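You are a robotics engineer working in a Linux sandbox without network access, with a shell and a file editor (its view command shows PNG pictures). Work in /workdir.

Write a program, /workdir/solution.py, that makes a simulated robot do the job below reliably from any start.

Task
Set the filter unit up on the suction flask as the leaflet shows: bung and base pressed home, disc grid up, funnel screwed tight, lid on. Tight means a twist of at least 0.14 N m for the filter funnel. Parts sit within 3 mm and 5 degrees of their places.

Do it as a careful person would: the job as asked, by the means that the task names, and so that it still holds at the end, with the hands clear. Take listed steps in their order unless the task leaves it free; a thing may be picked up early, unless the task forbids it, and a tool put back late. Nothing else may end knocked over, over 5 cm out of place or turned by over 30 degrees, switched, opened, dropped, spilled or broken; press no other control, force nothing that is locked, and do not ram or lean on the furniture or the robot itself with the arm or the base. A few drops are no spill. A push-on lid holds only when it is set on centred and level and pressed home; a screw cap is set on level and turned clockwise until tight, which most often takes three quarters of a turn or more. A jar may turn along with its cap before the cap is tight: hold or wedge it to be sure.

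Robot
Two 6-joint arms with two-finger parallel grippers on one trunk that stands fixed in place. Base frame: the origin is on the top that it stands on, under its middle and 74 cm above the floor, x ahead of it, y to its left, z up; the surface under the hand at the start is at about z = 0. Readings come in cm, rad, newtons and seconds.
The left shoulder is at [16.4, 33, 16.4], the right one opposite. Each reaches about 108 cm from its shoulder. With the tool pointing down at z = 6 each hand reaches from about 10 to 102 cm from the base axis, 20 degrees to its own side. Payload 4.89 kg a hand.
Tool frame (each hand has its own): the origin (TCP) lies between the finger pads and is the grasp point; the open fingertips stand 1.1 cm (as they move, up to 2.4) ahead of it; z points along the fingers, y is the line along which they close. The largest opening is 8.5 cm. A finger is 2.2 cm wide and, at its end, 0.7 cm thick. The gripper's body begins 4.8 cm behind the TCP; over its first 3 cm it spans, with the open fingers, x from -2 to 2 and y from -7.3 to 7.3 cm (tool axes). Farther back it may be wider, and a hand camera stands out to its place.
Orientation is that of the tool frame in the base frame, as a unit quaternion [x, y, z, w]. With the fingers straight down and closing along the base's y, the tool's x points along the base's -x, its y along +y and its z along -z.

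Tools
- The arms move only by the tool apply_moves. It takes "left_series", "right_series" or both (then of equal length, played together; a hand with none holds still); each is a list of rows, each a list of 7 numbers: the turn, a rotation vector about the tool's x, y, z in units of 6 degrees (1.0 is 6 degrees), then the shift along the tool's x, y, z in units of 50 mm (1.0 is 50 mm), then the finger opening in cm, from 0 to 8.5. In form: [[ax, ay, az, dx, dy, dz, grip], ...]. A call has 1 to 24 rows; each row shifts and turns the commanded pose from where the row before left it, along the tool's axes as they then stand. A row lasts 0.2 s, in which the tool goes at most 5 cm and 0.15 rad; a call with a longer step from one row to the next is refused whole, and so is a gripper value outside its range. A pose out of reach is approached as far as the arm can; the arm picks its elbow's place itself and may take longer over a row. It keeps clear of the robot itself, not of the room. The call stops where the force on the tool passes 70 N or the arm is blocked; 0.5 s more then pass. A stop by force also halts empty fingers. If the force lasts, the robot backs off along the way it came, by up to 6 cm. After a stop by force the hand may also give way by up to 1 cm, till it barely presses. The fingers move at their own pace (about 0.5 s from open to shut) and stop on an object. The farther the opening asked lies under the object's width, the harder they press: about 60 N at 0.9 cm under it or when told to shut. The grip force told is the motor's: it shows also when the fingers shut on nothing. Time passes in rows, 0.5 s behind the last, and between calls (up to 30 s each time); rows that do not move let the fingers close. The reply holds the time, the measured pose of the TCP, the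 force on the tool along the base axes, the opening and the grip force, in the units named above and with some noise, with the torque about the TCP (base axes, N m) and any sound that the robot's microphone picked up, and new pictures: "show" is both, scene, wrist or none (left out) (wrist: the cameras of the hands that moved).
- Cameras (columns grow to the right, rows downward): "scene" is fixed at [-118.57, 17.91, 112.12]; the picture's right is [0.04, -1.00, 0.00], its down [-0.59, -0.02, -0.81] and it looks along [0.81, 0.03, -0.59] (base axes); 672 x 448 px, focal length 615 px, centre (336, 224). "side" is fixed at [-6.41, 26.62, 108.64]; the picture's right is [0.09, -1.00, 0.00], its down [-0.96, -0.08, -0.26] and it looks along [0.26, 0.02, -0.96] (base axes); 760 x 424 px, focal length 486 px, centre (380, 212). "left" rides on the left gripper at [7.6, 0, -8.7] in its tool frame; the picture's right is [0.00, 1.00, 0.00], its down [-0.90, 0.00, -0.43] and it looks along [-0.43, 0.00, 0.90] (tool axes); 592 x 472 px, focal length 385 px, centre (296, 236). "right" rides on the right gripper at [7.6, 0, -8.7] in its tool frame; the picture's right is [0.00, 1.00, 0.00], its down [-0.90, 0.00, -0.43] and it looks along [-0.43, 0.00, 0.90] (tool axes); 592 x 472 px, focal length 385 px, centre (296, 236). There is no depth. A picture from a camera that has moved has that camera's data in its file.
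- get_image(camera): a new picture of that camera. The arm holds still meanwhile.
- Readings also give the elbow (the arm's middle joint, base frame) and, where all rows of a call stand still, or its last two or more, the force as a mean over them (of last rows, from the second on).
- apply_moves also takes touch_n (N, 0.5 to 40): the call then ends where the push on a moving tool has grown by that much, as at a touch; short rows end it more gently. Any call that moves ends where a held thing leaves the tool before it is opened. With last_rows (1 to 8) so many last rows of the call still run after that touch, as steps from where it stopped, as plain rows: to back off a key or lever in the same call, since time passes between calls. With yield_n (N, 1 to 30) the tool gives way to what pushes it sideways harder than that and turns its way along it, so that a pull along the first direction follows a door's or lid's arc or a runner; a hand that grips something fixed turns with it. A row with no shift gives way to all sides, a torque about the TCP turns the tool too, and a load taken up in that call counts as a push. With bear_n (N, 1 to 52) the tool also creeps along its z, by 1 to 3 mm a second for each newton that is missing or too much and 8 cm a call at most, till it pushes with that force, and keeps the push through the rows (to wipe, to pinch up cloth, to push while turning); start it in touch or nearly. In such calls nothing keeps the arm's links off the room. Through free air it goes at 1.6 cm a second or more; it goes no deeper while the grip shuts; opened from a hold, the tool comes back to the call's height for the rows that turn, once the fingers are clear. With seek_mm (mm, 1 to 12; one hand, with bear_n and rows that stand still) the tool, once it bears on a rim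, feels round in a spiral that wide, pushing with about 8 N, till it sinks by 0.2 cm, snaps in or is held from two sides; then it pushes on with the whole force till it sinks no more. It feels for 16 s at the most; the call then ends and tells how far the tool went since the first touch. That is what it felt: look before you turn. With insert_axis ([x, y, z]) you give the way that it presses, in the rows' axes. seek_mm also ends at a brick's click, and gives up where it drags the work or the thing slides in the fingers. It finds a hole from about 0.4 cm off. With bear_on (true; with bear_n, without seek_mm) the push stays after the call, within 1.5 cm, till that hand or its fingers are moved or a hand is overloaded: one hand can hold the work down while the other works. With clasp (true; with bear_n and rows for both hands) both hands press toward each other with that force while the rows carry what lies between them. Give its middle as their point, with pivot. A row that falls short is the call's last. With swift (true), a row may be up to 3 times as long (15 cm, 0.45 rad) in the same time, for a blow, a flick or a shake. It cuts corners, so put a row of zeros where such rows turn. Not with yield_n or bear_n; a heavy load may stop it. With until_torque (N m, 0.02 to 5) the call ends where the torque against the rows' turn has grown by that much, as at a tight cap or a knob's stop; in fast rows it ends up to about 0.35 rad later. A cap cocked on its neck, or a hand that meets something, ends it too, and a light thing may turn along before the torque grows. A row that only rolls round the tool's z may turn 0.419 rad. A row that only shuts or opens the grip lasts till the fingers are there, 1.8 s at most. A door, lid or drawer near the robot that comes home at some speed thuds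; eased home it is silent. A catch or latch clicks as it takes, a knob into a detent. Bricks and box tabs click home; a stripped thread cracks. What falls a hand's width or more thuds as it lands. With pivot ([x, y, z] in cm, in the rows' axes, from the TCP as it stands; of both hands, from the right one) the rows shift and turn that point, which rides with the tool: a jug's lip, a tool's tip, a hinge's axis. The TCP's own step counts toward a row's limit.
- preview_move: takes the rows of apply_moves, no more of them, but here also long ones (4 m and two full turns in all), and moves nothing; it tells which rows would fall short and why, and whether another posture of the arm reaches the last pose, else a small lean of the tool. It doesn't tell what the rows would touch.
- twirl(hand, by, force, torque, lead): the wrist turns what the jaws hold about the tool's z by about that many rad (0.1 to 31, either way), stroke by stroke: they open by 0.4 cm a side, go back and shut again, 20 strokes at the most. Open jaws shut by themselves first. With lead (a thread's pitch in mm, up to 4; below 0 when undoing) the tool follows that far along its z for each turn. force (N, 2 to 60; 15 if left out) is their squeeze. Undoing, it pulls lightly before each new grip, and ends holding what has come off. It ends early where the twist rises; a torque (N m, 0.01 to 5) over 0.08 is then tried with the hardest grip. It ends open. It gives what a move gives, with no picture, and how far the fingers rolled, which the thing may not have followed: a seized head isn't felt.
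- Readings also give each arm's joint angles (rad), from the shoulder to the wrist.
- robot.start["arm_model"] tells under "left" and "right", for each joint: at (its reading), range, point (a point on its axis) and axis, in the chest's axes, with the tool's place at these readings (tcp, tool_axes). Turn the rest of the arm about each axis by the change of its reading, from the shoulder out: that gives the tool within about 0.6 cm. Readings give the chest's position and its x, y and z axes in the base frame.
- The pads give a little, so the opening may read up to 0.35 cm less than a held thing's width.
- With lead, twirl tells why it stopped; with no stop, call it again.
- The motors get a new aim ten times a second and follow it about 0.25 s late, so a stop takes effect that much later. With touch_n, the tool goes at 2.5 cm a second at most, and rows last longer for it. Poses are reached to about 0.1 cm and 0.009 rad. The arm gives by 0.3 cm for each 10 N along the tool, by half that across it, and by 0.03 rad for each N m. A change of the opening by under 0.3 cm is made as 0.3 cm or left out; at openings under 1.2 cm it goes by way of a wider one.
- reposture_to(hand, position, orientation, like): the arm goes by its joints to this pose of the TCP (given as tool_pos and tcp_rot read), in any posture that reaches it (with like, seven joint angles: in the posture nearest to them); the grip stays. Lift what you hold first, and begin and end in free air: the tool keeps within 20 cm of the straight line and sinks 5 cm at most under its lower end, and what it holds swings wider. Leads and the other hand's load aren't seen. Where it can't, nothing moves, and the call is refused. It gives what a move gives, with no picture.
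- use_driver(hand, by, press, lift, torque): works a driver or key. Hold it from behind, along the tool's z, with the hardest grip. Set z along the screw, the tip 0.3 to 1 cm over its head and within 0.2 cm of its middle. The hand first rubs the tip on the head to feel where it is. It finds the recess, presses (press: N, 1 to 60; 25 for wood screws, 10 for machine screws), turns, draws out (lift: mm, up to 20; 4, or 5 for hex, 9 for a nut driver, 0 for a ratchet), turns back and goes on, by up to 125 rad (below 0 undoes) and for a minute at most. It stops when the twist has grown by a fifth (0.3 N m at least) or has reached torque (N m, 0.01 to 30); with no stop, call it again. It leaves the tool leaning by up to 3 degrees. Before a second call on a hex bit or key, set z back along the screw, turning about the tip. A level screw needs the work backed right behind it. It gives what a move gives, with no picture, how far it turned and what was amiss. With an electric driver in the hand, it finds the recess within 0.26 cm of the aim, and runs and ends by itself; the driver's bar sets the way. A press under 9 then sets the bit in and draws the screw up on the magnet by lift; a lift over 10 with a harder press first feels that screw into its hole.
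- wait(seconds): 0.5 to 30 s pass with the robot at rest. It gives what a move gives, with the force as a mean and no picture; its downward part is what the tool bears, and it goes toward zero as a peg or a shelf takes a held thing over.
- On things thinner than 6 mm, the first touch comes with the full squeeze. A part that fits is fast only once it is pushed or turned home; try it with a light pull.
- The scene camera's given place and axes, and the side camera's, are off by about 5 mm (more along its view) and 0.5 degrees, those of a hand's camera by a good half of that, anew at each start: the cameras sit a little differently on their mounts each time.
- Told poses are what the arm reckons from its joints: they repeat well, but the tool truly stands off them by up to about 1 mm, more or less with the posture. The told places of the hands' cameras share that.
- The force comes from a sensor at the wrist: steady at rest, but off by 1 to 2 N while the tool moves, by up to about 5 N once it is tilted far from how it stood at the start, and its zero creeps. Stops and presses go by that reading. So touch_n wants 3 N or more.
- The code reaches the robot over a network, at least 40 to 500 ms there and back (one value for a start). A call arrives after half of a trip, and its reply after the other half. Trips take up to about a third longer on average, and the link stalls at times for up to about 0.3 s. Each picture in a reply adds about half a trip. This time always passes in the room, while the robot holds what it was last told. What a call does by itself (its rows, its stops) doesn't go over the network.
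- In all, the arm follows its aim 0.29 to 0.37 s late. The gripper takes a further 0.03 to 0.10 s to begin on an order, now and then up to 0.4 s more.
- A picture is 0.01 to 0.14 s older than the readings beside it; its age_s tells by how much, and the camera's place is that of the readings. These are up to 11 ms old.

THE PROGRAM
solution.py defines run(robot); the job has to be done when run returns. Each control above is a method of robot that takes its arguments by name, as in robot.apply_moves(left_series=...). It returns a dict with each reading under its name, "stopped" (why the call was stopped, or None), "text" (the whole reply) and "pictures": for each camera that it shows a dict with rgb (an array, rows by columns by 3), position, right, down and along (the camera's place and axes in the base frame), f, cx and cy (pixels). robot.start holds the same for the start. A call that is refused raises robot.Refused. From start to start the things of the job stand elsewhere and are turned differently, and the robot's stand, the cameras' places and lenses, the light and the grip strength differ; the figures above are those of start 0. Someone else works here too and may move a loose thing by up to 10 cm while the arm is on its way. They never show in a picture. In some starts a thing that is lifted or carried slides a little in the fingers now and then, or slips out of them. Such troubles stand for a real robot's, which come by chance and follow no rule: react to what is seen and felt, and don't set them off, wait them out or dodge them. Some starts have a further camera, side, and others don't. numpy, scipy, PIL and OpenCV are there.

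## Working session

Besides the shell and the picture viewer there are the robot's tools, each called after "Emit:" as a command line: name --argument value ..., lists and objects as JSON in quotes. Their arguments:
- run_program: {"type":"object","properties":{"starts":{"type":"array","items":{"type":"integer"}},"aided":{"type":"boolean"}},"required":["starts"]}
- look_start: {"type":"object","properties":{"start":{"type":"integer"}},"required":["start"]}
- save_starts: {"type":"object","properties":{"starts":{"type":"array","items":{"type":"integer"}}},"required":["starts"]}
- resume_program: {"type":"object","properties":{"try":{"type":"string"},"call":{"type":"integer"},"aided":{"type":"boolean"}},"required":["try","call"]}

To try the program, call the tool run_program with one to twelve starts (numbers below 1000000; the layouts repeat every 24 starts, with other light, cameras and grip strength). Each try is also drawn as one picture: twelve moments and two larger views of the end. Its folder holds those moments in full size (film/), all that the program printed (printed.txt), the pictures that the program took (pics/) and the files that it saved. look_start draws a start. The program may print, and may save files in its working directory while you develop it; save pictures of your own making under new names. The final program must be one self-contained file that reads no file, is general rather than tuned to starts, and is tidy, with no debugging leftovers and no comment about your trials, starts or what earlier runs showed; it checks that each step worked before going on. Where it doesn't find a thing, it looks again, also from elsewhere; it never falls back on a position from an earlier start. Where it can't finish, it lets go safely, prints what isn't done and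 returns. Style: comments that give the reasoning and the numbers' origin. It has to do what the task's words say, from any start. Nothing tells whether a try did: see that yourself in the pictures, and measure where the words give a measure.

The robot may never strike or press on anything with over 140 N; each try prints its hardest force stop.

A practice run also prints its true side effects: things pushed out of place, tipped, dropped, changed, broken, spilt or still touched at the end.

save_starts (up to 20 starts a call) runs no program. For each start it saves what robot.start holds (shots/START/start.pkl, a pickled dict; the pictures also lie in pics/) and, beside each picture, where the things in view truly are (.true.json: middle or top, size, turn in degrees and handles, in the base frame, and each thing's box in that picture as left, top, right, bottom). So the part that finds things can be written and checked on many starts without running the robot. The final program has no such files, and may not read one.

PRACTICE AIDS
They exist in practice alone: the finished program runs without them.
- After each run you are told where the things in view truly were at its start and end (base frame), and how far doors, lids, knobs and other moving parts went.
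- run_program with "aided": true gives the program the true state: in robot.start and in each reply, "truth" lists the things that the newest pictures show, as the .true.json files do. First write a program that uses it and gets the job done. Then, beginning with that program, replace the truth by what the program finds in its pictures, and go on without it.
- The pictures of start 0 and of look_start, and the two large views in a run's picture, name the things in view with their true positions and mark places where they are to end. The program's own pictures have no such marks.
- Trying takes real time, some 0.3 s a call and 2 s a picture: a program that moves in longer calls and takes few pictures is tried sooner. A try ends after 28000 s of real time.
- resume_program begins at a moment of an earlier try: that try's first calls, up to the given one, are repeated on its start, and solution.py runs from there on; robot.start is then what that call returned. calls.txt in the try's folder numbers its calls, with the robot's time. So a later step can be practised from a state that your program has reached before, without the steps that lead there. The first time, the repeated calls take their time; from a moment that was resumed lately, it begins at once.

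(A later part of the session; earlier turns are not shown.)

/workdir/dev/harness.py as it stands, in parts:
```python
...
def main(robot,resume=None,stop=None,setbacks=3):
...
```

```bash
cd /workdir; cat > solution.py <<'E'
import sys; sys.path.insert(0,'/workdir/dev')
import harness
def run(robot): harness.main(robot,setbacks=4)
E
cat src/60_rig.py src/70_survey.py src/80_place.py
```

```text
# ---------------------------------------------------------------------------
# Driving the robot.
# ---------------------------------------------------------------------------

def balls_along(cylinders):
    return np.array([np.r_[c[:3] + t * c[3:6], c[7]] for c in cylinders
                     for t in np.linspace(-c[6], c[6], int(2 * c[6] / c[7]) + 3)[1:-1]])


FIXED_BALLS = balls_along(MAST + COLUMN["left"] + COLUMN["right"])


def steps_along(poses):
    return [inv(a) @ b for a, b in zip(poses, poses[1:])]


class Rig:
    """The robot's calls and its latest readings, in terms of poses."""

    def __init__(self, robot):
        self.robot, self.readings = robot, robot.start
        self.grip = {hand: WIDE_OPEN for hand in HANDS}
        self.mount = {}     # for each hand camera, its true pose in the frame of the told one
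        self.fixed_cameras = [name for name in robot.start["pictures"] if name not in HANDS]
        self.latest, self.snaps = {}, 0
        self.bumps = {hand: [] for hand in HANDS}     # joints at which an arm was stopped, and their weights
        self.open_handed = {hand: [] for hand in HANDS}     # views that show the fingers wide open

    def joints(self, hand):
        return np.delete(self.readings[hand + "_joint angles"], 2)      # the third is a dummy

    def pose(self, hand):
        pose = shift(self.readings[hand + "_tool_pos"])
        pose[:3, :3] = Rotation.from_quat(self.readings[hand + "_tcp_rot"]).as_matrix()
        return pose

    def opening(self, hand):
        return float(np.clip(self.readings[hand + "_opening"], 0, WIDE_OPEN))

    def force(self, hand):
        return np.array(self.readings[hand + "_force"])

    def balls(self, of_the_arm=SEEN_BALLS, **postures):
        """The whole robot as it stands, or with an arm in another posture."""
        balls = [FIXED_BALLS]
        for hand in HANDS:
            centres, radii = robot_balls(hand, postures.get(hand, self.joints(hand)),
                                         gripper_balls(self.opening(hand)), of_the_arm)
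            balls.append(np.c_[centres[0], radii])
        return np.vstack(balls)

    def look(self, camera):
        shot = self.robot.get_image(camera=camera)["pictures"][camera]
        view = View(camera, np.ascontiguousarray(shot["rgb"], np.uint8),
                    frame(shot["position"], shot["along"], shot["right"]), float(shot["f"]),
                    np.array([shot["cx"], shot["cy"]]) - 0.5, self.balls())    # pixels count from 0
        view.pose = view.told @ self.mount.get(camera, np.eye(4))
        self.latest[camera] = view
        if camera in HANDS and self.opening(camera) > WIDE_OPEN - 0.1:
            self.open_handed[camera] = self.open_handed[camera][-30:] + [copy.copy(view)]
        return view

    def calibrate(self, hand):
        self.mount[hand] = mount_of(self.open_handed[hand], WIDE_OPEN)[0]

    def rows(self, hand, steps):
        return [[*map(float, rotvec(step) / (6 * DEG)), *map(float, step[:3, 3] / 5.0),
                 float(self.grip[hand])] for step in steps]

    def send(self, hand, steps, **options):
        """One call, of steps that each begin where the last ends. Gives why it stopped, or None."""
        self.readings = self.robot.apply_moves(**{hand + "_series": self.rows(hand, steps)}, **options)
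        remarks = self.readings["text"].split("\n")
        self.snaps += sum(remark.startswith("heard") and "snap" in remark for remark in remarks)
        return self.readings["stopped"] or next((remark for remark in remarks if "leant" in remark), None)

    def play(self, hand, poses):
        """Along the poses, with a last row at rest to let the arm catch up. Gives what was amiss, or None."""
        poses = [self.pose(hand), *poses, poses[-1]]
        for k in range(0, len(poses) - 1, 24):
            stretch = poses[k:k + 25]
            stopped = self.send(hand, steps_along(stretch))
            if stopped or unlikeness(self.pose(hand), stretch[-1]) > 0.35:
                return stopped or "the arm fell short of its aim"
        return None

    def follow(self, hand, poses):
        """Through free air along the poses; and back again if the air isn't free after all."""
        before = self.joints(hand)
        amiss = self.play(hand, poses)
        if amiss and "left the tool" in amiss:
            raise Setback("it slipped out of the fingers")
        if amiss:
            moving = 2 if "upper arm" in amiss else 3 if "forearm" in amiss else 6
            self.bumps[hand].append((self.joints(hand), LEVER * (np.arange(6) < moving)))
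            self.play(hand, self.poses_to(hand, before))
            raise Blocked(amiss)

    def straight(self, hand, goal, stride=2.0):
        change = inv(self.pose(hand)) @ goal
        steps = int(max(norm(change[:3, 3]) / stride, norm(rotvec(change)) / 0.1)) + 1
        self.follow(hand, line(self.pose(hand), goal, steps))

    def move_by(self, hand, offset):
        self.straight(hand, shift(offset) @ self.pose(hand), 0.7)

    def poses_to(self, hand, joints):
        """Tool poses along a straight move of the joints, under a row's limits of 5 cm and 0.15 rad apart."""
        poses, fine = [self.pose(hand)], tool_poses(hand, between(self.joints(hand), joints, 0.4))
        for pose in fine[:-1]:
            step = inv(poses[-1]) @ pose
            if norm(step[:3, 3]) > 3.8 or np.trace(step) < 2 + 2 * np.cos(0.105):
                poses.append(pose)
        return poses[1:] + [fine[-1]]

    def go(self, hand, joints):
        self.follow(hand, self.poses_to(hand, joints))

    def feel(self, hand, way, stride, force):
        """Goes the way (base axes) until the push has grown by force. Tells whether it did."""
        count = int(norm(way) / stride) + 1
        step = shift(way @ self.pose(hand)[:3, :3] / count)
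        for done in range(0, count, 24):
            if self.send(hand, [step] * min(24, count - done), touch_n=force):
                return True
        return False

    def set_grip(self, hand, opening):
        self.grip[hand] = float(np.clip(opening, 0, WIDE_OPEN))
        self.rest(hand, 3)

    def rest(self, hand, rows, **options):
        self.send(hand, [np.eye(4)] * rows, **options)
# ---------------------------------------------------------------------------
# Looking the bench over.
# ---------------------------------------------------------------------------

LOOKOUT = 72.0      # height of the wrist while surveying: the fingers stay 20 cm above a leaflet


def covered(view, points):
    """Which points a view shows well inside its picture, and near enough to make things out."""
    return view.shows(points, 25) & (norm(points - view.eye) < 85)


def pan_toward(hand, point):
    """About the first joint's angle that brings the hand over a point."""
    offset = point * MIRROR[hand][:3] - SHOULDER
    return np.arctan2(offset[1], offset[0]) - 0.3


def lookout(pan, lift, roll=0.0, height=LOOKOUT):
    """The posture with the upper arm as given, the wrist raised, and the hand hanging down."""
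    pitch = np.arccos(min((height - SHOULDER[2] - UPPER_ARM * np.cos(lift)) / FOREARM, 0.9))
    elbow = max(pitch - lift, 0.5)
    return np.array([pan, lift, elbow, lift + elbow, np.pi / 2, roll])


def stations(hand, now, pans):
    """Triples of tool poses, 6 cm apart, that need no turn of the first joint between."""
    up, out = np.array([[0, 0, -0.17, 0, 0, 0], [0, 0.13, -0.13, 0, 0, 0]])
    arms = [lookout(pan, lift, height=LOOKOUT + more) + [0 * up, out, up] for pan in pans
            for lift, more in ((-0.7, 0), (-0.45, 0), (-0.1, 0), (-0.1, 14), (0.28, 0))]
    # As long as there is doubt all round the upper arm, the elbow has to do it alone.
    arms.append(lookout(*now[:2]) + [0 * up, -up, up])
    attitudes = [frame(np.zeros(3), np.sin(lean) * heading(bearing) - np.cos(lean) * Z,
                       heading(bearing + np.pi / 2)) @ inv(CAMERA)
                 for bearing in circle(8) for lean in (0.05, 0.45, 0.8)]
    triples = []
    for arm in arms:
        vectors = links(hand, arm)
        knees = np.array(on_links(WRIST_SIDE, UPPER_ARM, fore=FOREARM)) @ vectors
        for attitude in attitudes:
            z, poses = attitude[:3, 2], np.tile(attitude, (3, 1, 1))
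            poses[:, :3, 3] = knees + WRIST_LINK * MIRROR[hand][1] * unit(np.cross(z, vectors[0, 1])) + TOOL_LINK * z
            triples.append(poses)
    return np.array(triples)


class Survey:
    """Takes the hand cameras to wherever they show the most of what is still to be seen."""

    def __init__(self, rig, bench, space_of):
        self.rig, self.bench, self.space_of = rig, bench, space_of
        self.views, self.times_seen = [], np.zeros(GRID_SIZE[:2])

    def needs(self, wanted):
        """Sample points on ground not seen as often as wanted, and in doubtful space; and weights."""
        ground = np.clip(wanted - self.times_seen, 0, 2)[::4, ::4] * 16
        # A small patch of doubt beside a shoulder keeps the whole arm from turning.
        matters = wanted ** 2 + 12 * sum(within(24, shoulder_of(hand)) for hand in HANDS)
        air = self.bench.suspect(self.bench.measured()) * 0.7 ** self.bench.tries
        air = (air * matters[..., None])[::2, ::2, ::4] * [2, 1, 0.5]
        return (np.vstack([PLACES[::4, ::4][ground > 0], VOXELS[::2, ::2, ::4][air > 0.6]]),
                np.r_[ground[ground > 0], air[air > 0.6]])

    def offers(self, space, points, weights, toward):
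        """The stations that would show enough, each with its worth."""
        hand, now = space.hand, self.rig.joints(space.hand)
        facing = pan_toward(hand, toward)
        pans = [now[0], *np.arange(min(now[0], facing - 0.9), max(now[0], facing + 1.0), 0.45)]
        triples = stations(hand, now, pans)
        joints, room = space.rate(triples)
        fit = room > min(0.0, space.clearance(now) - 0.05)
        trial = copy.copy(self.rig.latest[hand])
        for poses, q in zip(triples[fit], joints[fit]):
            trial.pose, trial.balls = poses[0] @ CAMERA, self.rig.balls(**{hand: q[0]})
            gain = weights @ covered(trial, points)
            if gain > 150 and not any(norm(view.eye - trial.eye) < 10 and angle(
                    view.pose[:3, 2], trial.pose[:3, 2]) < 0.3 for view in self.views):
                yield gain / (1 + norm((q[0] - now) * LEVER) / 600), space, q

    def visit_best(self, wanted, toward):
        """One more station; False if none helps."""
        rig, needs = self.rig, self.needs(wanted)
        offers = [offer for hand in HANDS for offer in self.offers(self.space_of(hand), *needs, toward)]
        for _, space, triple in sorted(offers, key=lambda offer: -offer[0]):
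            route = Route(space, rig.joints(space.hand), triple[0], 2.5)
            if route.free(route.start, route.goal):
                views = []
                for joints in triple:
                    rig.go(space.hand, joints)
                    views.append(rig.look(space.hand))
                self.bench.add(views)
                self.bench.update()
                self.views.append(views[0])
                self.times_seen += covered(views[0], PLACES)
                return True
        return False

    def cover(self, wanted, most, toward):
        """Visits stations until each cell was seen as often as wanted says."""
        for _ in range(most):
            if not self.visit_best(wanted, toward):
                break
        for camera in self.rig.fixed_cameras:
            self.bench.look_through(self.rig.look(camera))
        self.bench.update()
        for hand in HANDS:
            self.rig.calibrate(hand)
        for view in self.views:
            view.pose = view.told @ self.rig.mount[view.name]
# ---------------------------------------------------------------------------
# What is known of the workplace, and getting about in it.
# ---------------------------------------------------------------------------

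# The merit from which a fit counts as the part. Glass and amber plastic show few of their edges.
CONVINCING = {FLASK: 0.2, BUNG: 0.45, BASE: 0.42, DISC: 0.6, FUNNEL: 0.4, LID: 0.55}


class Workplace:
    def __init__(self, robot):
        self.rig = Rig(robot)
        self.bench = BenchMap()
        self.poses = {}         # of the parts that rest somewhere, as far as they are known
        self.last_seen = {}     # for each part, a point near which to look for it
        self.stack = [FLASK]    # what has been put together
        self.load = {}          # for a hand that holds something: the part and the hold
        self.top = None         # the cells where there surely is bench
        self.berth = 2.5        # the room that a travelling arm leaves, where it can
        self.bench.clear(self.rig.balls(ARM_BALLS))

    # Moving about

    def obstacles(self, without=None):
        found = [c for part, pose in self.poses.items() if part is not without for c in part.cylinders(pose)]
        if FLASK in self.poses:
            # The flask may turn, so its barb may point any way.
            barb = apply(self.poses[FLASK], BARB_HEIGHT * Z)
            found.append(cylinder(barb - 0.5 * Z, barb + 0.5 * Z, BARB_REACH))
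        elif self.bench.flask_found:
            # It is gone from its place, by 10 cm at most.
            middle = flat(self.last_seen[FLASK])
            top = home_height(self.stack[-1]) + self.stack[-1].height
            found.append(cylinder(middle - 50 * Z, middle + top * Z, 10 + FLASK.radius))
        return found

    def space(self, hand):
        load = ()
        if hand in self.load:
            part, hold = self.load[hand]
            load = balls_along(part.cylinders(inv(hold.tool)))
        return Space(hand, self.rig.joints(OTHER[hand]), self.obstacles(), self.bench.field,
                     self.rig.bumps[hand], self.rig.opening(hand), load)

    def travel(self, hand, goals):
        """Goes to the first of a few postures to which there is a way, and tells which."""
        for k, goal in enumerate(itertools.islice(goals, 4)):
            corners = find_route(self.space(hand), self.rig.joints(hand), goal, self.berth)
            if corners:
                for corner in corners[1:]:      # it comes to rest at each, so that none is cut
                    self.rig.go(hand, corner)
                return k
        raise Setback(f"the {hand} arm has no free way")

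    def parking(self, hand, points):
        """A posture that takes up little room, as far from some points as the upper arm is free to go."""
        now = self.rig.joints(hand)
        space = Space(hand, lookout(-1.0, 0.0), self.obstacles(), self.bench.field, self.rig.bumps[hand], WIDE_OPEN)
        pans = now[0] + 0.1 * np.arange(int((-2.5 - now[0]) / 0.1), (2.5 - now[0]) / 0.1)
        lifts = np.sort([-0.6, -0.3, 0.0, 0.3, 0.6, np.clip(now[1], -1.0, 0.7)])
        options = np.array([[lookout(pan, lift, now[5], LOOKOUT + 17) for lift in lifts] for pan in pans])
        room = space.clearance(options)
        here = np.argmin(np.abs(pans - now[0])), np.argmin(np.abs(lifts - now[1]))
        regions = ndimage.label(room >= min(0.5, room[here] - 0.05))[0]
        above = np.vstack([flat(point) + np.outer([5, 20, 40, 60], Z) for point in points])
        return max(options[regions == regions[here]], key=lambda joints: np.minimum(distance_to_cylinders(
            above, arm_cylinders(hand, joints)), 30).mean() - 2 * abs(joints[0] - now[0]) - 2 * abs(joints[1]))

    def park(self, hand, points):
        goal = self.parking(hand, points)
        if norm(goal - self.rig.joints(hand)) > 0.05:
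            self.travel(hand, [goal])

    # Looking

    def look(self, hand):
        view = self.rig.look(hand)
        view.held = self.carried(hand, view.tool)
        return view

    def carried(self, hand, tool):
        return [(part.bulk, tool @ inv(hold.tool)) for holder, (part, hold) in self.load.items()
                if holder == hand]

    def in_sight(self, view, point):
        """Whether a view shows a part at that point, with nothing before it."""
        around = point + ring(2.8, 0, 8)
        before = view.held + [(part.bulk, pose) for part, pose in self.poses.items()
                              if norm(flat(part.middle(pose) - point)) > 4]
        return (view.shows(around).all() and not view.hidden(around, before).any()
                and not screened(around, view.eye, self.bench.heights).any())

    def viewpoints(self, hand, point, distance, near, earlier):
        """Postures that show a point, unlike the earlier views; those closest to near first."""
        attitudes = [frame(point, np.sin(lean) * heading(bearing) - np.cos(lean) * Z, heading(bearing + roll))
                     for bearing in circle(12) for lean in (0.2, 0.55, 0.9) for roll in circle(4)]
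        attitudes.append(tool_poses(hand, near)[0] @ CAMERA)
        attitudes[-1][:3, 3] = point
        # The point is to lie above the picture's middle, away from the fingers, or else beside a load.
        sights = [[0, 0.15, -1]] + ([[0.45, 0.2, -1], [-0.45, 0.2, -1]] if hand in self.load else [])
        cameras = np.array([attitude @ shift(distance * unit(np.array(sight)))
                            for attitude in attitudes for sight in sights])
        joints, room = self.space(hand).rate((cameras @ inv(CAMERA))[:, None])
        trial = copy.copy(self.rig.latest[hand])
        for k in sorted(np.flatnonzero(room > 0.2), key=lambda k: norm((joints[k, 0] - near) * LEVER)):
            trial.pose, trial.balls = cameras[k], self.rig.balls(**{hand: joints[k, 0]})
            trial.held = self.carried(hand, cameras[k] @ inv(CAMERA))
            if self.in_sight(trial, point) and all(angle(view.eye - point, trial.eye - point) > 0.7
                                                   for view in earlier):
                yield joints[k, 0]

    def look_at(self, hand, point, distance, near=None, earlier=()):
        near = self.rig.joints(hand) if near is None else near
        self.travel(hand, self.viewpoints(hand, point, distance, near, earlier))
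        return self.look(hand)

    def neighbours(self, part):
        """The other parts that are near enough to hide some of it. Glass hides nothing."""
        return [(other.solid, pose) for other, pose in self.poses.items() if other not in (part, FLASK)
                and norm(flat(other.middle(pose) - part.middle(self.poses[part]))) < 12]

    def note(self, part, pose):
        """Records a part's pose. What has been put together moves as one."""
        self.poses[part], self.last_seen[part] = pose, part.middle(pose)
        for other in self.stack if part in self.stack else ():
            self.poses[other] = shift(flat(part.middle(pose)) + home_height(other) * Z)
            self.last_seen[other] = other.middle(self.poses[other])

    def supposing(self, spot, stack):
        """The workplace as it would be with that stack at that spot."""
        trial = copy.copy(self)
        trial.poses, trial.last_seen, trial.stack = dict(self.poses), dict(self.last_seen), stack
        trial.note(FLASK, shift(spot))
        return trial

    def lose(self, part):
        for lost in self.stack if part in self.stack else [part]:
            self.poses.pop(lost, None)

    def ground(self, point, radius):
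        """The cells near a point on which a part could lie: not those under a leaflet."""
        return within(radius, point) & (ndimage.grey_erosion(self.bench.measured(), 3) < 13)

    def spot(self, part, views, radius):
        """Looks for a part in the views, round where it was last seen. Tells whether it shows."""
        centre = self.last_seen[part]
        standing = home_height(part) if part in self.stack else None
        fits = sightings(part, views, self.ground(centre, radius), self.bench.measured(), standing)
        taken = [other.middle(pose) for other, pose in self.poses.items()
                 if other is not part and other not in self.stack]
        fits = [fit for fit in fits if fit.merit > CONVINCING[part]
                and all(norm(part.middle(fit.pose) - middle) > 3 for middle in taken)]
        if fits:
            # Other kits on the bench have things that look much the same, but farther off.
            best = max(fits, key=lambda fit: fit.merit - 0.003 * norm(part.middle(fit.pose) - centre))
            self.note(part, best.pose)
            self.bench.flask_found |= part is FLASK
        if FLASK in self.poses:
            self.bench.forget(self.obstacles())
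            self.bench.update()
        return bool(fits)

    def look_round(self):
        """Maps the bench and finds the parts."""
        rig = self.rig
        for hand in HANDS:
            # Before anything has been seen, the one way that is sure to be free is up, by the elbow.
            now = rig.joints(hand)
            for joints in np.linspace(now, lookout(*now[[0, 1, 5]]), 3)[1:]:
                rig.go(hand, joints)
                self.bench.look_through(rig.look(hand))
        for camera in rig.fixed_cameras:
            self.bench.look_through(rig.look(camera))
        self.bench.update()
        scene = rig.latest["scene"]
        focus = scene.at_height(scene.centre, 8.0)      # this camera is aimed at the job
        self.last_seen = dict.fromkeys(PARTS, focus)
        wanted = 1.0 * within(40, focus) + within(60, focus)
        survey = Survey(rig, self.bench, self.space)
        # Once the flask is found, the arms may move more freely and see the rest.
        for stops in (6, 8):
            survey.cover(wanted, stops, focus)
            self.spot(FLASK, survey.views, 75)
        for part in SEATS:
            self.spot(part, survey.views, 75)
        self.top = self.between_things(focus)

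    def between_things(self, focus):
        """The bench is convex, so it lies under the hull of all that stands on it."""
        standing = (self.bench.measured() > 2) & within(60, focus)
        for point in [np.zeros(3), *map(shoulder_of, HANDS), *self.last_seen.values()]:
            standing |= within(5, point)
        hull = cv2.convexHull(cv2.findNonZero(standing.astype(np.uint8)))
        return cv2.fillConvexPoly(np.zeros(GRID_SIZE[:2], np.uint8), hull, 1)

    def search(self, part):
        """Looks for a part from new places, farther and farther round where it was last seen."""
        centre = self.last_seen[part]
        survey = Survey(self.rig, self.bench, self.space)
        for hand in HANDS:
            with contextlib.suppress(Setback):
                self.park(hand, [centre])
        for radius, times, stops in ((22, 2, 3), (45, 3, 7), (100, 3, 14)):
            survey.cover(times * 1.0 * within(radius, centre), stops, centre)
            # Any one of the parts that have been put together tells where they all are.
            if any(self.spot(sought, survey.views, radius + 5)
                   for sought in (self.stack if part in self.stack else [part])):
                return
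        raise Setback(f"the {part.name} is nowhere to be seen")

    def confirm(self, part, views, off=0.4):
        """Refines the pose of a resting part. Tells whether it still is about where it was."""
        fit = fit_on_bench(part, self.poses[part], views, off, 0.15 * off, self.neighbours(part))
        # In the stack, the other parts cover much of its colour.
        if fit.support > 0.3 if part in self.stack else fit.merit > 0.8 * CONVINCING[part]:
            self.note(part, fit.pose)
            return True
        return False


def home_height(part):
    return SEATS[part].home if part in SEATS else 0.0
```

```bash
cd /workdir; cat src/84_grasp.py src/56_holds.py; cat dev/lib.py dev/sm.sh
```

```text
# ---------------------------------------------------------------------------
# Choosing the hand and the hold, and where to change them if need be.
# ---------------------------------------------------------------------------

STAND_OFF = 6.0     # from here the hand goes straight in, with the part in the middle of its picture
HOVER = 3.0         # and from this height a part is let straight down
REGRASP = 8.0       # the cost of a change of grip; an unhandy hold or a tight corner costs 1 to 3
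# tool is the tool's pose in the part's frame, joints the posture from which it goes in.
Way = collections.namedtuple("Way", "cost hand hold tool joints")


class Planner:
    """The ways to take one part and to set it somewhere, as things stand now."""

    def __init__(self, place, part, failures):
        self.place, self.part, self.failures = place, part, failures
        self.work = [flat(place.last_seen[FLASK]), place.last_seen[part]]
        self.parked = {hand: place.parking(hand, self.work) for hand in HANDS}

    def space(self, hand, width, pose):
        shut = gripper_balls(width)     # the tips move forward as the fingers close
        return Space(hand, self.parked[OTHER[hand]], self.place.obstacles(self.part), self.place.bench.field,
                     self.place.rig.bumps[hand], min(width + PLAY, WIDE_OPEN), shut[shut[:, 3] < 0.5],
                     self.part.cylinders(pose))

    def ways(self, hand, hold, pose, rise, setting, sides=24):
        """The sides from which a hold can be taken at a pose, or given up there; the best first.

        The empty hand moves along its fingers, the loaded one straight up or down by rise.
        """
        grasps = np.array([turn(side * Z) for side in circle(sides)]) @ hold.tool
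        tools = pose @ grasps
        # The fingers point no higher than level, and close along a line that is roughly level.
        usable = (tools[:, 2, 2] < 0.05) & (np.abs(tools[:, 2, 1]) < 0.6)
        grasps, tools = grasps[usable], tools[usable]
        if not len(tools):
            return []
        runs = np.stack([tools @ shift(-STAND_OFF * Z), tools @ shift(-STAND_OFF / 2 * Z), tools,
                         shift(rise / 2 * Z) @ tools, shift(rise * Z) @ tools], 1)
        space = self.space(hand, hold.width, pose)
        joints, least = space.rate(runs[:, ::-1] if setting else runs)
        found = []
        for grasp, tool, run in zip(grasps[least > 0], tools[least > 0], joints[least > 0]):
            cramped = np.mean(np.clip(2.5 - space.clearance(run), 0, None) ** 2) / 2
            # The last joint needs some way left for corrections.
            cramped += 3 * max(0.0, np.abs(run[:, 5]).max() - 2.7)
            far = norm((run[0] - self.place.rig.joints(hand)) * LEVER) / 150
            failed = sum(unlikeness(tool, other) < 1 for other in self.failures)
            found.append(Way(cramped + far + 4 * abs(tool[2, 1]) + 4 * failed, hand, hold, grasp, run[0]))
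        return sorted(found, key=cost_of)

    def takings(self, hand, hold, pose, sides=24):
        # An upright base has its stem in a hole.
        return self.ways(hand, hold, pose, lift_of(self.part, pose), False, sides)

    def seatings(self, hand, hold):
        seat = SEATS[self.part]
        # Fingertips may come down on the seat's rim, so the last bit is left to the sense of touch.
        foot = seat.loose + 0.4
        return self.ways(hand, hold, shift(self.work[0] + foot * Z), seat.rim + HOVER - foot, True)

    def direct(self):
        """For each hand and hold that can set the part on its seat, the cost of that."""
        return {(hand, hold): hold.cost + ways[0].cost for hand in HANDS for hold in HOLDS[self.part]
                if hold.cost is not None for ways in [self.seatings(hand, hold)] if ways}

    def free_spots(self):
        """A few places with room all round."""
        place = self.place
        room = np.min([place.bench.field[:, :, 1], place.bench.field[:, :, 12] - 5,
                       distance_to_cylinders(PLACES + Z, place.obstacles(self.part)),
                       distance_to_cylinders(PLACES + Z, MAST) - 5,
                       distance_to_cylinders(PLACES + Z, COLUMN["left"] + COLUMN["right"]) - 10], 0)
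        room = place.top * np.minimum(room, 14) - 0.02 * norm(PLACES - self.work[1])
        for _ in range(6):
            if room.max() > 5:
                spot = PLACES.reshape(-1, 3)[np.argmax(room)]
                room[within(14, spot)] = 0
                yield spot

    def layings(self):
        """Pairs of a pose in which to let the part go, and the pose in which it then rests."""
        part = self.part
        # From 60 degrees a flat part falls onto its foot: a way to turn it over.
        tilts = {BUNG: [(0, 0), (90, 90)], BASE: [(90, 90)], DISC: [(0, 0), (60, 0)],
                 FUNNEL: [(0, 0), (91, 91)], LID: [(0, 0), (60, 0)]}[part]
        for spot, (released, rest) in itertools.product(self.free_spots(), tilts):
            for yaw in circle(8 if released else 1):
                yield part.resting(spot, released * DEG, yaw), part.resting(spot, rest * DEG, yaw)

    def detours(self):
        """What each hand and hold costs, with up to three changes of grip; and where to change."""
        @functools.cache
        def reachable(pose):
            return {(hand, hold): ways[0].cost for hand in HANDS for hold in HOLDS[self.part]
                    for ways in [self.takings(hand, hold, np.reshape(pose, (4, 4)), 8)] if ways}

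        costs, layings = dict(self.direct), list(self.layings())
        for _ in range(3):
            onward = [min((cost + costs.get(key, np.inf) for key, cost in reachable(tuple(rest.flat)).items()),
                          default=np.inf) + 4 * angle(released[:3, 2], rest[:3, 2]) for released, rest in layings]
            for rest_cost, (released, _) in zip(onward, layings):
                for key, cost in reachable(tuple(released.flat)).items():
                    costs[key] = min(costs.get(key, np.inf), REGRASP + cost + rest_cost)
        return costs, [(cost, *laying) for cost, laying in zip(onward, layings) if cost < np.inf]

    def grasps(self):
        """The ways to take the part from which it can reach its seat; the best first."""
        takings = [way for hand in HANDS for hold in HOLDS[self.part]
                   for way in self.takings(hand, hold, self.place.poses[self.part])]

        def rated(costs):
            ways = [way._replace(cost=way.cost + costs.get((way.hand, way.hold), np.inf)) for way in takings]
            return sorted((way for way in ways if way.cost < np.inf), key=cost_of)

        ways = rated(self.direct)
        if takings and (not ways or ways[0].cost > REGRASP + 4):
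            ways = rated(self.detours[0])
        return ways


def crampedness(place, spot):
    """The cost of turning the funnel by half a turn, if the flask stood at that spot."""
    trial = place.supposing(spot, PARTS[:PARTS.index(FUNNEL) + 1])
    planner = Planner(trial, FUNNEL, [])
    options = [planner.ways(hand, TWIST, trial.poses[FUNNEL], HOVER, False) for hand in HANDS]
    return min((ways[11].cost for ways in options if len(ways) > 11), default=np.inf)


def removal(planner):
    """A way to take the flask by its neck, and a short step that gives the arms room to work on it."""
    place, here = planner.place, planner.work[0]
    others = MAST + COLUMN["left"] + COLUMN["right"]
    others += [c for part, pose in place.poses.items() if norm(flat(pose[:3, 3]) - here) > 1
               for c in part.cylinders(pose)]
    takings = sorted((way for hand in HANDS for hold in HOLDS[FLASK]
                      for way in planner.takings(hand, hold, shift(here))), key=cost_of)
    for distance in (4.0, 8.0):
        spots = here + ring(distance, 0, 12)
        room = np.minimum(place.bench.field[cells(spots + Z)], distance_to_cylinders(spots + Z, others))
        spots = spots[(room > FLASK.radius + 1) & (place.top[cells(spots[:, :2])] > 0)]
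        costs = np.array([crampedness(place, spot) for spot in spots])
        for spot in spots[np.argsort(costs)[:np.isfinite(costs).sum()]]:
            there = Planner(place.supposing(spot, place.stack), FLASK, [])
            for way in takings[:60]:
                if any(np.allclose(way.tool, other.tool) for other in there.takings(way.hand, way.hold, shift(spot))):
                    return way, spot - here
    raise Setback("the flask stands where no hand can work on it")


def cost_of(way):
    return way.cost


def lift_of(part, pose):
    """How far to lift a part straight up. An upright base has its stem in a hole."""
    return 7.0 if part is BASE and pose[2, 2] > 0.9 else HOVER
# ---------------------------------------------------------------------------
# Where each part goes, and the ways to hold it.
# ---------------------------------------------------------------------------

# The part that takes it, and the heights of its foot over the bench: where it meets that part's
# rim, under which it has surely gone in, where it rests unpressed, and where it is home.
# slack is how far off the middle it still goes in. The order is the leaflet's.
Seat = collections.namedtuple("Seat", "carrier rim entered loose home slack")
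SEATS = {BUNG: Seat(FLASK, 11.0, 10.3, 9.8, 9.7, 0.2),
         BASE: Seat(BUNG, 12.4, 9.0, 7.7, 7.6, 0.08),
         DISC: Seat(BASE, 15.8, 15.6, 15.4, 15.4, 0.09),
         FUNNEL: Seat(BASE, 15.8, 15.5, 15.2, 14.75, 0.11),
         LID: Seat(FUNNEL, 22.55, 22.25, 22.0, 22.0, 0.2)}
PLAY = 1.8      # by how much the fingers open wider than what they go round


class Hold:
    """A way to hold a part, the same from every side of its axis.

    The pads meet it at height, where it has that width, depth behind their
    tips. lean is the angle between the fingers and the part's downward axis,
    positive with the camera toward its foot. Where the part is low, a leaning
    pad meets it aside from its middle, so that its corner stays off the bench.
    cost tells how unhandy the hold is for setting the part on; None if unfit.
    """

    def __init__(self, width, height, depth=0.0, aside=0.0, lean=0.0, cost=None):
        self.width, self.cost = width, cost
        self.contact = np.array([aside * np.sign(round(np.sin(2 * lean), 3)), 0, fingertip(width) - depth])
        # The tool in the part's frame.
        self.tool = shift(height * Z) @ turn(lean * Y) @ frame(np.zeros(3), -Z, X) @ shift(-self.contact)

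    def suits(self, part):
        """Whether the part stays off the palm, the knuckles and the camera."""
        balls = np.vstack([gripper_balls(self.width), CAMERA_BALLS])
        balls = balls[balls[:, 3] > 2]
        gaps = distance_to_cylinders(apply(self.tool, balls[:, :3]), part.cylinders(np.eye(4)))
        return np.all(gaps > balls[:, 3] + 0.3)


def holds_of(part):
    for degrees in range(-165, 181, 15):
        lean, steep = degrees * DEG, abs(degrees)
        # A long part's foot is seen best from a camera that leans toward it.
        long_cost = abs(degrees - 35) / 30 if steep <= 90 else None
        if part is FLASK and steep <= 90:
            yield Hold(4.2, 10.4, 1.0, 0.0, lean)
        if part is BUNG:
            yield Hold(4.2, 2.05, 0.8, 0.3, lean, steep / 25 if steep <= 45 else None)
        if part is BASE:
            yield Hold(5.5, 6.55, 1.3, 0.0, lean, long_cost)
        if part is DISC:
            # The tips end 0.4 cm over its foot, which is as deep as it sinks into the base.
            yield Hold(4.1, 0.7 if steep <= 90 else 0.2, 0.3, 0.7, lean, 0 if steep == 0 else None)
        if part is FUNNEL:
            yield Hold(5.35, 6.0, 1.3, 0.0, lean, long_cost)
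            yield Hold(5.76, 1.0, 1.2, 0.0, lean)
        if part is LID and steep <= 45:
            yield Hold(1.6, 2.1, 0.8, 0.5, lean, steep / 20)
        if part is LID and steep > 45:
            yield Hold(5.7, 0.8, 0.6, 0.4, lean)


HOLDS = {part: [hold for hold in holds_of(part) if hold.suits(part)] for part in PARTS}
# For screwing, the funnel is taken from above, as deep as the knuckles allow.
TWIST = Hold(5.4, FUNNEL.height, 2.6)
import glob as _g
for _f in sorted(_g.glob('/workdir/src/*.py')):
    exec(compile(open(_f).read(),_f,'exec'),globals())
#!/bin/bash
# summary of runs
cd /workdir/runs
for r in "$@"; do echo "== $r"; python3 - $r <<'P'
import sys,re
L=open(sys.argv[1]+'/log.txt').read().split('\n'); miss=0; o=[]
for l in L:
    m=re.match(r'\[(\d+) (\d+)s\]\s+(.*)',l)
    if not m: continue
    n,t,x=m.groups()
    if x.startswith('MISS'): miss+=1
    elif x.startswith('PUT'): o.append(f'{x[4:]}m{miss}'); miss=0
    elif x.startswith('grip '): o.append(x[9:].split(')')[0].replace('right','r').replace('left','l'))
    elif x.startswith(('SETBACK','search','lay_down','lose','locate')): o.append(f'@{n} '+x[:110].upper())
    elif x.startswith('CHECK'): o.append(f'\n  @{n}')
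    elif 'until_torque' in x: o.append('T' if 'torque grew' in x else 't'+re.search(r'M \[.*?, .*?, (.*?)\]',x)[1])
    if 'heard' in x: o.append(re.search(r"heard: ([^']*)",x)[1])
    if 'leant' in x or 'left the tool' in x: o.append(f'@{n} !!'+x[x.rfind('[\''):])
print(re.sub(' +',' ',' | '.join(o)).replace('| \n','\n').strip('\n'))
P
done
```

Emit:
run_program --starts '[0,8,13,2]' --aided true

```text
start 0: the program ran to its end; ended at 847 s after 489 calls; force stops 0; side effects: none; picture: runs/037_start0/film.png
truly, at the start (base frame, cm): suction flask middle [23.6, 10.6, 5.5], turned 142.0 degrees; filter disc middle [3.7, -13.1, 0.5], turned 114.0 degrees; funnel lid middle [6.6, 10.3, 1.3], turned -42.0 degrees; silicone bung middle [-7.3, 11.2, 1.4], turned -85.0 degrees; filter base middle [11.2, 25.2, 2.8], turned 159.0 degrees; filter funnel middle [16.0, 1.0, 2.8], turned -71.0 degrees; filter leaflet middle [36.9, -7.1, 13.3], turned -145.0 degrees; scrap tray middle [55.9, 61.5, 1.4], turned -135.0 degrees; new plate middle [53.7, 79.2, 0.5], turned -135.0 degrees; stem holder middle [25.8, 25.8, 1.8], turned -135.0 degrees
truly, at the end (base frame, cm): suction flask middle [24.0, 10.2, 5.5], turned 114.0 degrees; funnel lid middle [24.2, 10.0, 23.3], turned -27.0 degrees; silicone bung middle [24.1, 9.9, 11.1], turned -73.0 degrees; filter base middle [24.1, 9.9, 11.7], turned 20.0 degrees; filter funnel middle [24.1, 9.9, 18.7], turned 38.0 degrees
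Trouble with the base: it did not go into its seat.
The filter unit is set up.
stack 6 calls 489 real 826 cpu 110

start 8: the program ran to its end; ended at 591 s after 323 calls; force stops 0; side effects: none; picture: runs/037_start8/film.png
truly, at the start (base frame, cm): suction flask middle [20.6, -32.4, 5.5], turned -45.0 degrees; filter disc middle [-2.9, -23.8, 0.5], turned -111.0 degrees; funnel lid middle [44.2, -48.1, 1.3], turned -85.0 degrees; silicone bung middle [10.2, -26.3, 1.4], turned 23.0 degrees; filter base middle [17.4, -14.7, 2.8], turned -144.0 degrees; filter funnel middle [25.7, -50.7, 2.8], turned -175.0 degrees; filter leaflet middle [39.2, -6.4, 13.3], turned -55.0 degrees; stem holder middle [6.0, -13.1, 1.8], turned -45.0 degrees
truly, at the end (base frame, cm): suction flask middle [24.6, -32.2, 5.5], turned -46.0 degrees; filter disc middle [24.5, -32.0, 15.9], turned -155.0 degrees; funnel lid middle [44.2, -48.1, 1.3], turned -85.0 degrees; silicone bung middle [24.5, -32.0, 11.1], turned 21.0 degrees; filter base middle [24.5, -32.0, 11.7], turned 90.0 degrees; filter funnel middle [31.2, -59.2, 2.9], turned -57.0 degrees; green oxygen sensor middle [50.6, -59.1, 4.3], turned -45.0 degrees; blue acidity sensor middle [53.2, -61.6, 4.3], turned -45.0 degrees; yellow turbidity sensor middle [55.7, -64.2, 4.3], turned -45.0 degrees; sensor holder middle [57.3, -65.7, 2.5], turned -45.0 degrees; red conductivity sensor middle [58.3, -66.7, 4.3], turned -45.0 degrees; wiper shaft middle [60.8, -69.3, 5.5], turned -45.0 degrees; wiper brush middle [64.1, -72.6, 4.0], turned -45.0 degrees
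Trouble with the funnel: the right arm has no free way.
Trouble with the funnel: the right arm has no free way.
Trouble with the funnel: the right arm has no free way.
Trouble with the funnel: the right arm has no free way.
too many Setback('the right arm has no free way')
stack 4 calls 323 real 635 cpu 149

start 13: the program ran to its end; ended at 438 s after 219 calls; force stops 0; side effects: none; picture: runs/037_start13/film.png
truly, at the start (base frame, cm): suction flask middle [37.0, -44.4, 5.5], turned 44.0 degrees; filter disc middle [23.5, -28.3, 0.5], turned 132.0 degrees; funnel lid middle [34.0, -26.7, 1.3], turned 43.0 degrees; silicone bung middle [52.8, -43.4, 1.4], turned 22.0 degrees; filter base middle [21.3, -40.1, 2.8], turned -20.0 degrees; filter funnel middle [14.7, -52.8, 2.8], turned -138.0 degrees; filter leaflet middle [57.9, -19.3, 13.3], turned -42.0 degrees
truly, at the end (base frame, cm): suction flask middle [37.0, -44.4, 5.5], turned 44.0 degrees; filter disc middle [23.5, -28.3, 0.5], turned 132.0 degrees; funnel lid middle [34.0, -26.7, 1.3], turned 43.0 degrees; silicone bung middle [36.9, -44.6, 11.1], turned 8.0 degrees; filter base middle [21.3, -40.1, 2.8], turned -20.0 degrees; filter funnel middle [14.7, -52.8, 2.8], turned -138.0 degrees
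Trouble with the base: no hand can take it where it lies.
Trouble with the base: no hand can take it where it lies.
Trouble with the base: no hand can take it where it lies.
Trouble with the base: no hand can take it where it lies.
too many Setback('no hand can take it where it lies')
stack 2 calls 219 real 470 cpu 121

start 2: the program ran to its end; ended at 795 s after 387 calls; force stops 0; side effects: none; picture: runs/037_start2/film.png
truly, at the start (base frame, cm): suction flask middle [24.7, -33.2, 5.5], turned 147.0 degrees; filter disc middle [42.6, -35.7, 0.5], turned 37.0 degrees; funnel lid middle [53.1, -32.6, 1.3], turned 41.0 degrees; silicone bung middle [20.3, -20.6, 1.4], turned -45.0 degrees; filter base middle [34.1, -15.5, 2.8], turned 6.0 degrees; filter funnel middle [35.5, -58.4, 2.8], turned -15.0 degrees; filter leaflet middle [52.8, -4.3, 13.3], turned -53.0 degrees; green oxygen sensor middle [57.7, -59.1, 4.3], turned -45.0 degrees; blue acidity sensor middle [60.3, -61.6, 4.3], turned -45.0 degrees; yellow turbidity sensor middle [62.8, -64.2, 4.3], turned -45.0 degrees; red conductivity sensor middle [65.4, -66.7, 4.3], turned -45.0 degrees; sensor holder middle [64.4, -65.7, 2.5], turned -45.0 degrees; wiper shaft middle [67.9, -69.3, 5.5], turned -45.0 degrees
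truly, at the end (base frame, cm): suction flask middle [24.9, -32.9, 5.5], turned 148.0 degrees; filter disc middle [25.1, -33.0, 15.9], turned 24.0 degrees; funnel lid middle [25.1, -33.0, 23.3], turned 26.0 degrees; silicone bung middle [25.1, -33.0, 11.1], turned 25.0 degrees; filter base middle [25.1, -33.0, 11.7], turned 77.0 degrees; filter funnel middle [25.1, -33.0, 18.7], turned -101.0 degrees
The filter unit is set up.
stack 6 calls 387 real 746 cpu 122
```

```bash
cd /workdir; dev/sm.sh 037_start0 037_start8 037_start13 037_start2; tail -30 runs/037_start8/log.txt | cut -c1-220
```

```text
== 037_start0
 @0 | l -0 c2.2 | bung [-0. 0.05 9.77]m0 | snap 
 @140 | l 60 c3.2 | @316 SETBACK SETBACK('IT DID NOT GO INTO ITS SEAT') 
 @318 | base [0.1 0.06 7.79]m32 | snap 
 @357 | l -15 c11.6 | @370 LAY_DOWN LEFT | disc [39.22 16.63 0.03]m0 | l -0 c1.7 | disc [ 0. 0.01 15.39]m0 
 @407 | l 75 c3.2 | funnel [ 0.02 -0.09 15.23]m0 | l -0 c0.8 | t0.04 | T | T 
 @456 | l -0 c1.0 | lid [ 0.09 0.04 21.92]m0
== 037_start8
 @0 | r -30 c1.0 | r -30 c2.6 | bung [-0.05 0.09 9.94]m0 | snap 
 @152 | r 60 c2.8 | base [ 0.04 -0.09 7.75]m6 | snap 
 @224 | r 15 c12.0 | @234 LAY_DOWN RIGHT | disc [-37.33 11.9 0.05]m0 | r -0 c2.3 | disc [ 0.02 -0.14 15.43]m7 
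 @307 | r -135 c14.6 | @317 LAY_DOWN RIGHT | funnel [ 9.39 -24.33 2.97]m0 | @323 SETBACK SETBACK('THE RIGHT ARM HAS NO FREE WAY') 
 @323 | @323 SETBACK SETBACK('THE RIGHT ARM HAS NO FREE WAY') 
 @323 | @323 SETBACK SETBACK('THE RIGHT ARM HAS NO FREE WAY') 
 @323 | @323 SETBACK SETBACK('THE RIGHT ARM HAS NO FREE WAY') 
 @323 | @323 SETBACK SETBACK('THE RIGHT ARM HAS NO FREE WAY')
== 037_start13
 @0 | r -0 c2.3 | bung [-0.01 0. 9.76]m0 | snap 
 @139 | @139 LOSE BASE | @139 SETBACK SETBACK('NO HAND CAN TAKE IT WHERE IT LIES') 
 @139 | @139 LOCATE BASE | @139 SEARCH BASE | @154 LOSE BASE | @154 SETBACK SETBACK('NO HAND CAN TAKE IT WHERE IT LIES') 
 @154 | @154 LOCATE BASE | @154 SEARCH BASE | @175 LOSE BASE | @175 SETBACK SETBACK('NO HAND CAN TAKE IT WHERE IT LIES') 
 @175 | @175 LOCATE BASE | @175 SEARCH BASE | @197 LOSE BASE | @197 SETBACK SETBACK('NO HAND CAN TAKE IT WHERE IT LIES') 
 @197 | @197 LOCATE BASE | @197 SEARCH BASE | @219 LOSE BASE | @219 SETBACK SETBACK('NO HAND CAN TAKE IT WHERE IT LIES')
== 037_start2
 @0 | r -15 c2.7 | bung [ 0.05 -0.05 9.92]m1 | snap 
 @146 | r 75 c3.8 | base [-0.04 0.21 7.9 ]m0 | snap 
 @185 | r -0 c1.5 | disc [ 0.02 -0.07 15.47]m5 
 @240 | @240 LOCATE FUNNEL | @240 SEARCH FUNNEL | r 60 c5.6 | funnel [ 0.03 -0.01 15.32]m0 | r -0 c1.3 | t0.03 | T | T 
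 @356 | r -0 c0.9 | lid [ 0.04 -0.03 22. ]m0
[323 619s] make_room
[323 619s] pick_up funnel
[323 627s] SETBACK Setback('the right arm has no free way')
[323 627s] CHECKPOINT
[323 627s] make_room
[323 627s] pick_up funnel
[323 635s] SETBACK Setback('the right arm has no free way')
Traceback (most recent call last):
  File "/workdir/dev/harness.py", line 85, in mount
    try: return m(s,part)
                ~^^^^^^^^
  File "/workdir/src/90_job.py", line 377, in mount
    self.pick_up(part)
    ~~~~~~~~~~~~^^^^^^
  File "/workdir/dev/harness.py", line 35, in g
    log(name,*[x for x in map(short,a) if x]); return f(self,*a,**k)
                                                      ~^^^^^^^^^^^^^
  File "/workdir/src/90_job.py", line 125, in pick_up
    way = self.approach(part)
  File "/workdir/src/90_job.py", line 88, in approach
    if self.find(hand, part, ways[0].joints):
       ~~~~~~~~~^^^^^^^^^^^^^^^^^^^^^^^^^^^^
  File "/workdir/src/90_job.py", line 46, in find
    view = place.look_at(hand, apply(place.poses[part], 0.7 * part.height * Z), 26.0, near)
  File "/workdir/src/80_place.py", line 113, in look_at
    self.travel(hand, self.viewpoints(hand, point, distance, near, earlier))
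    ~~~~~~~~~~~^^^^^^^^^^^^^^^^^^^^^^^^^^^^^^^^^^^^^^^^^^^^^^^^^^^^^^^^^^^^^
  File "/workdir/src/80_place.py", line 52, in travel
    raise Setback(f"the {hand} arm has no free way")
lib.Setback: the right arm has no free way
```

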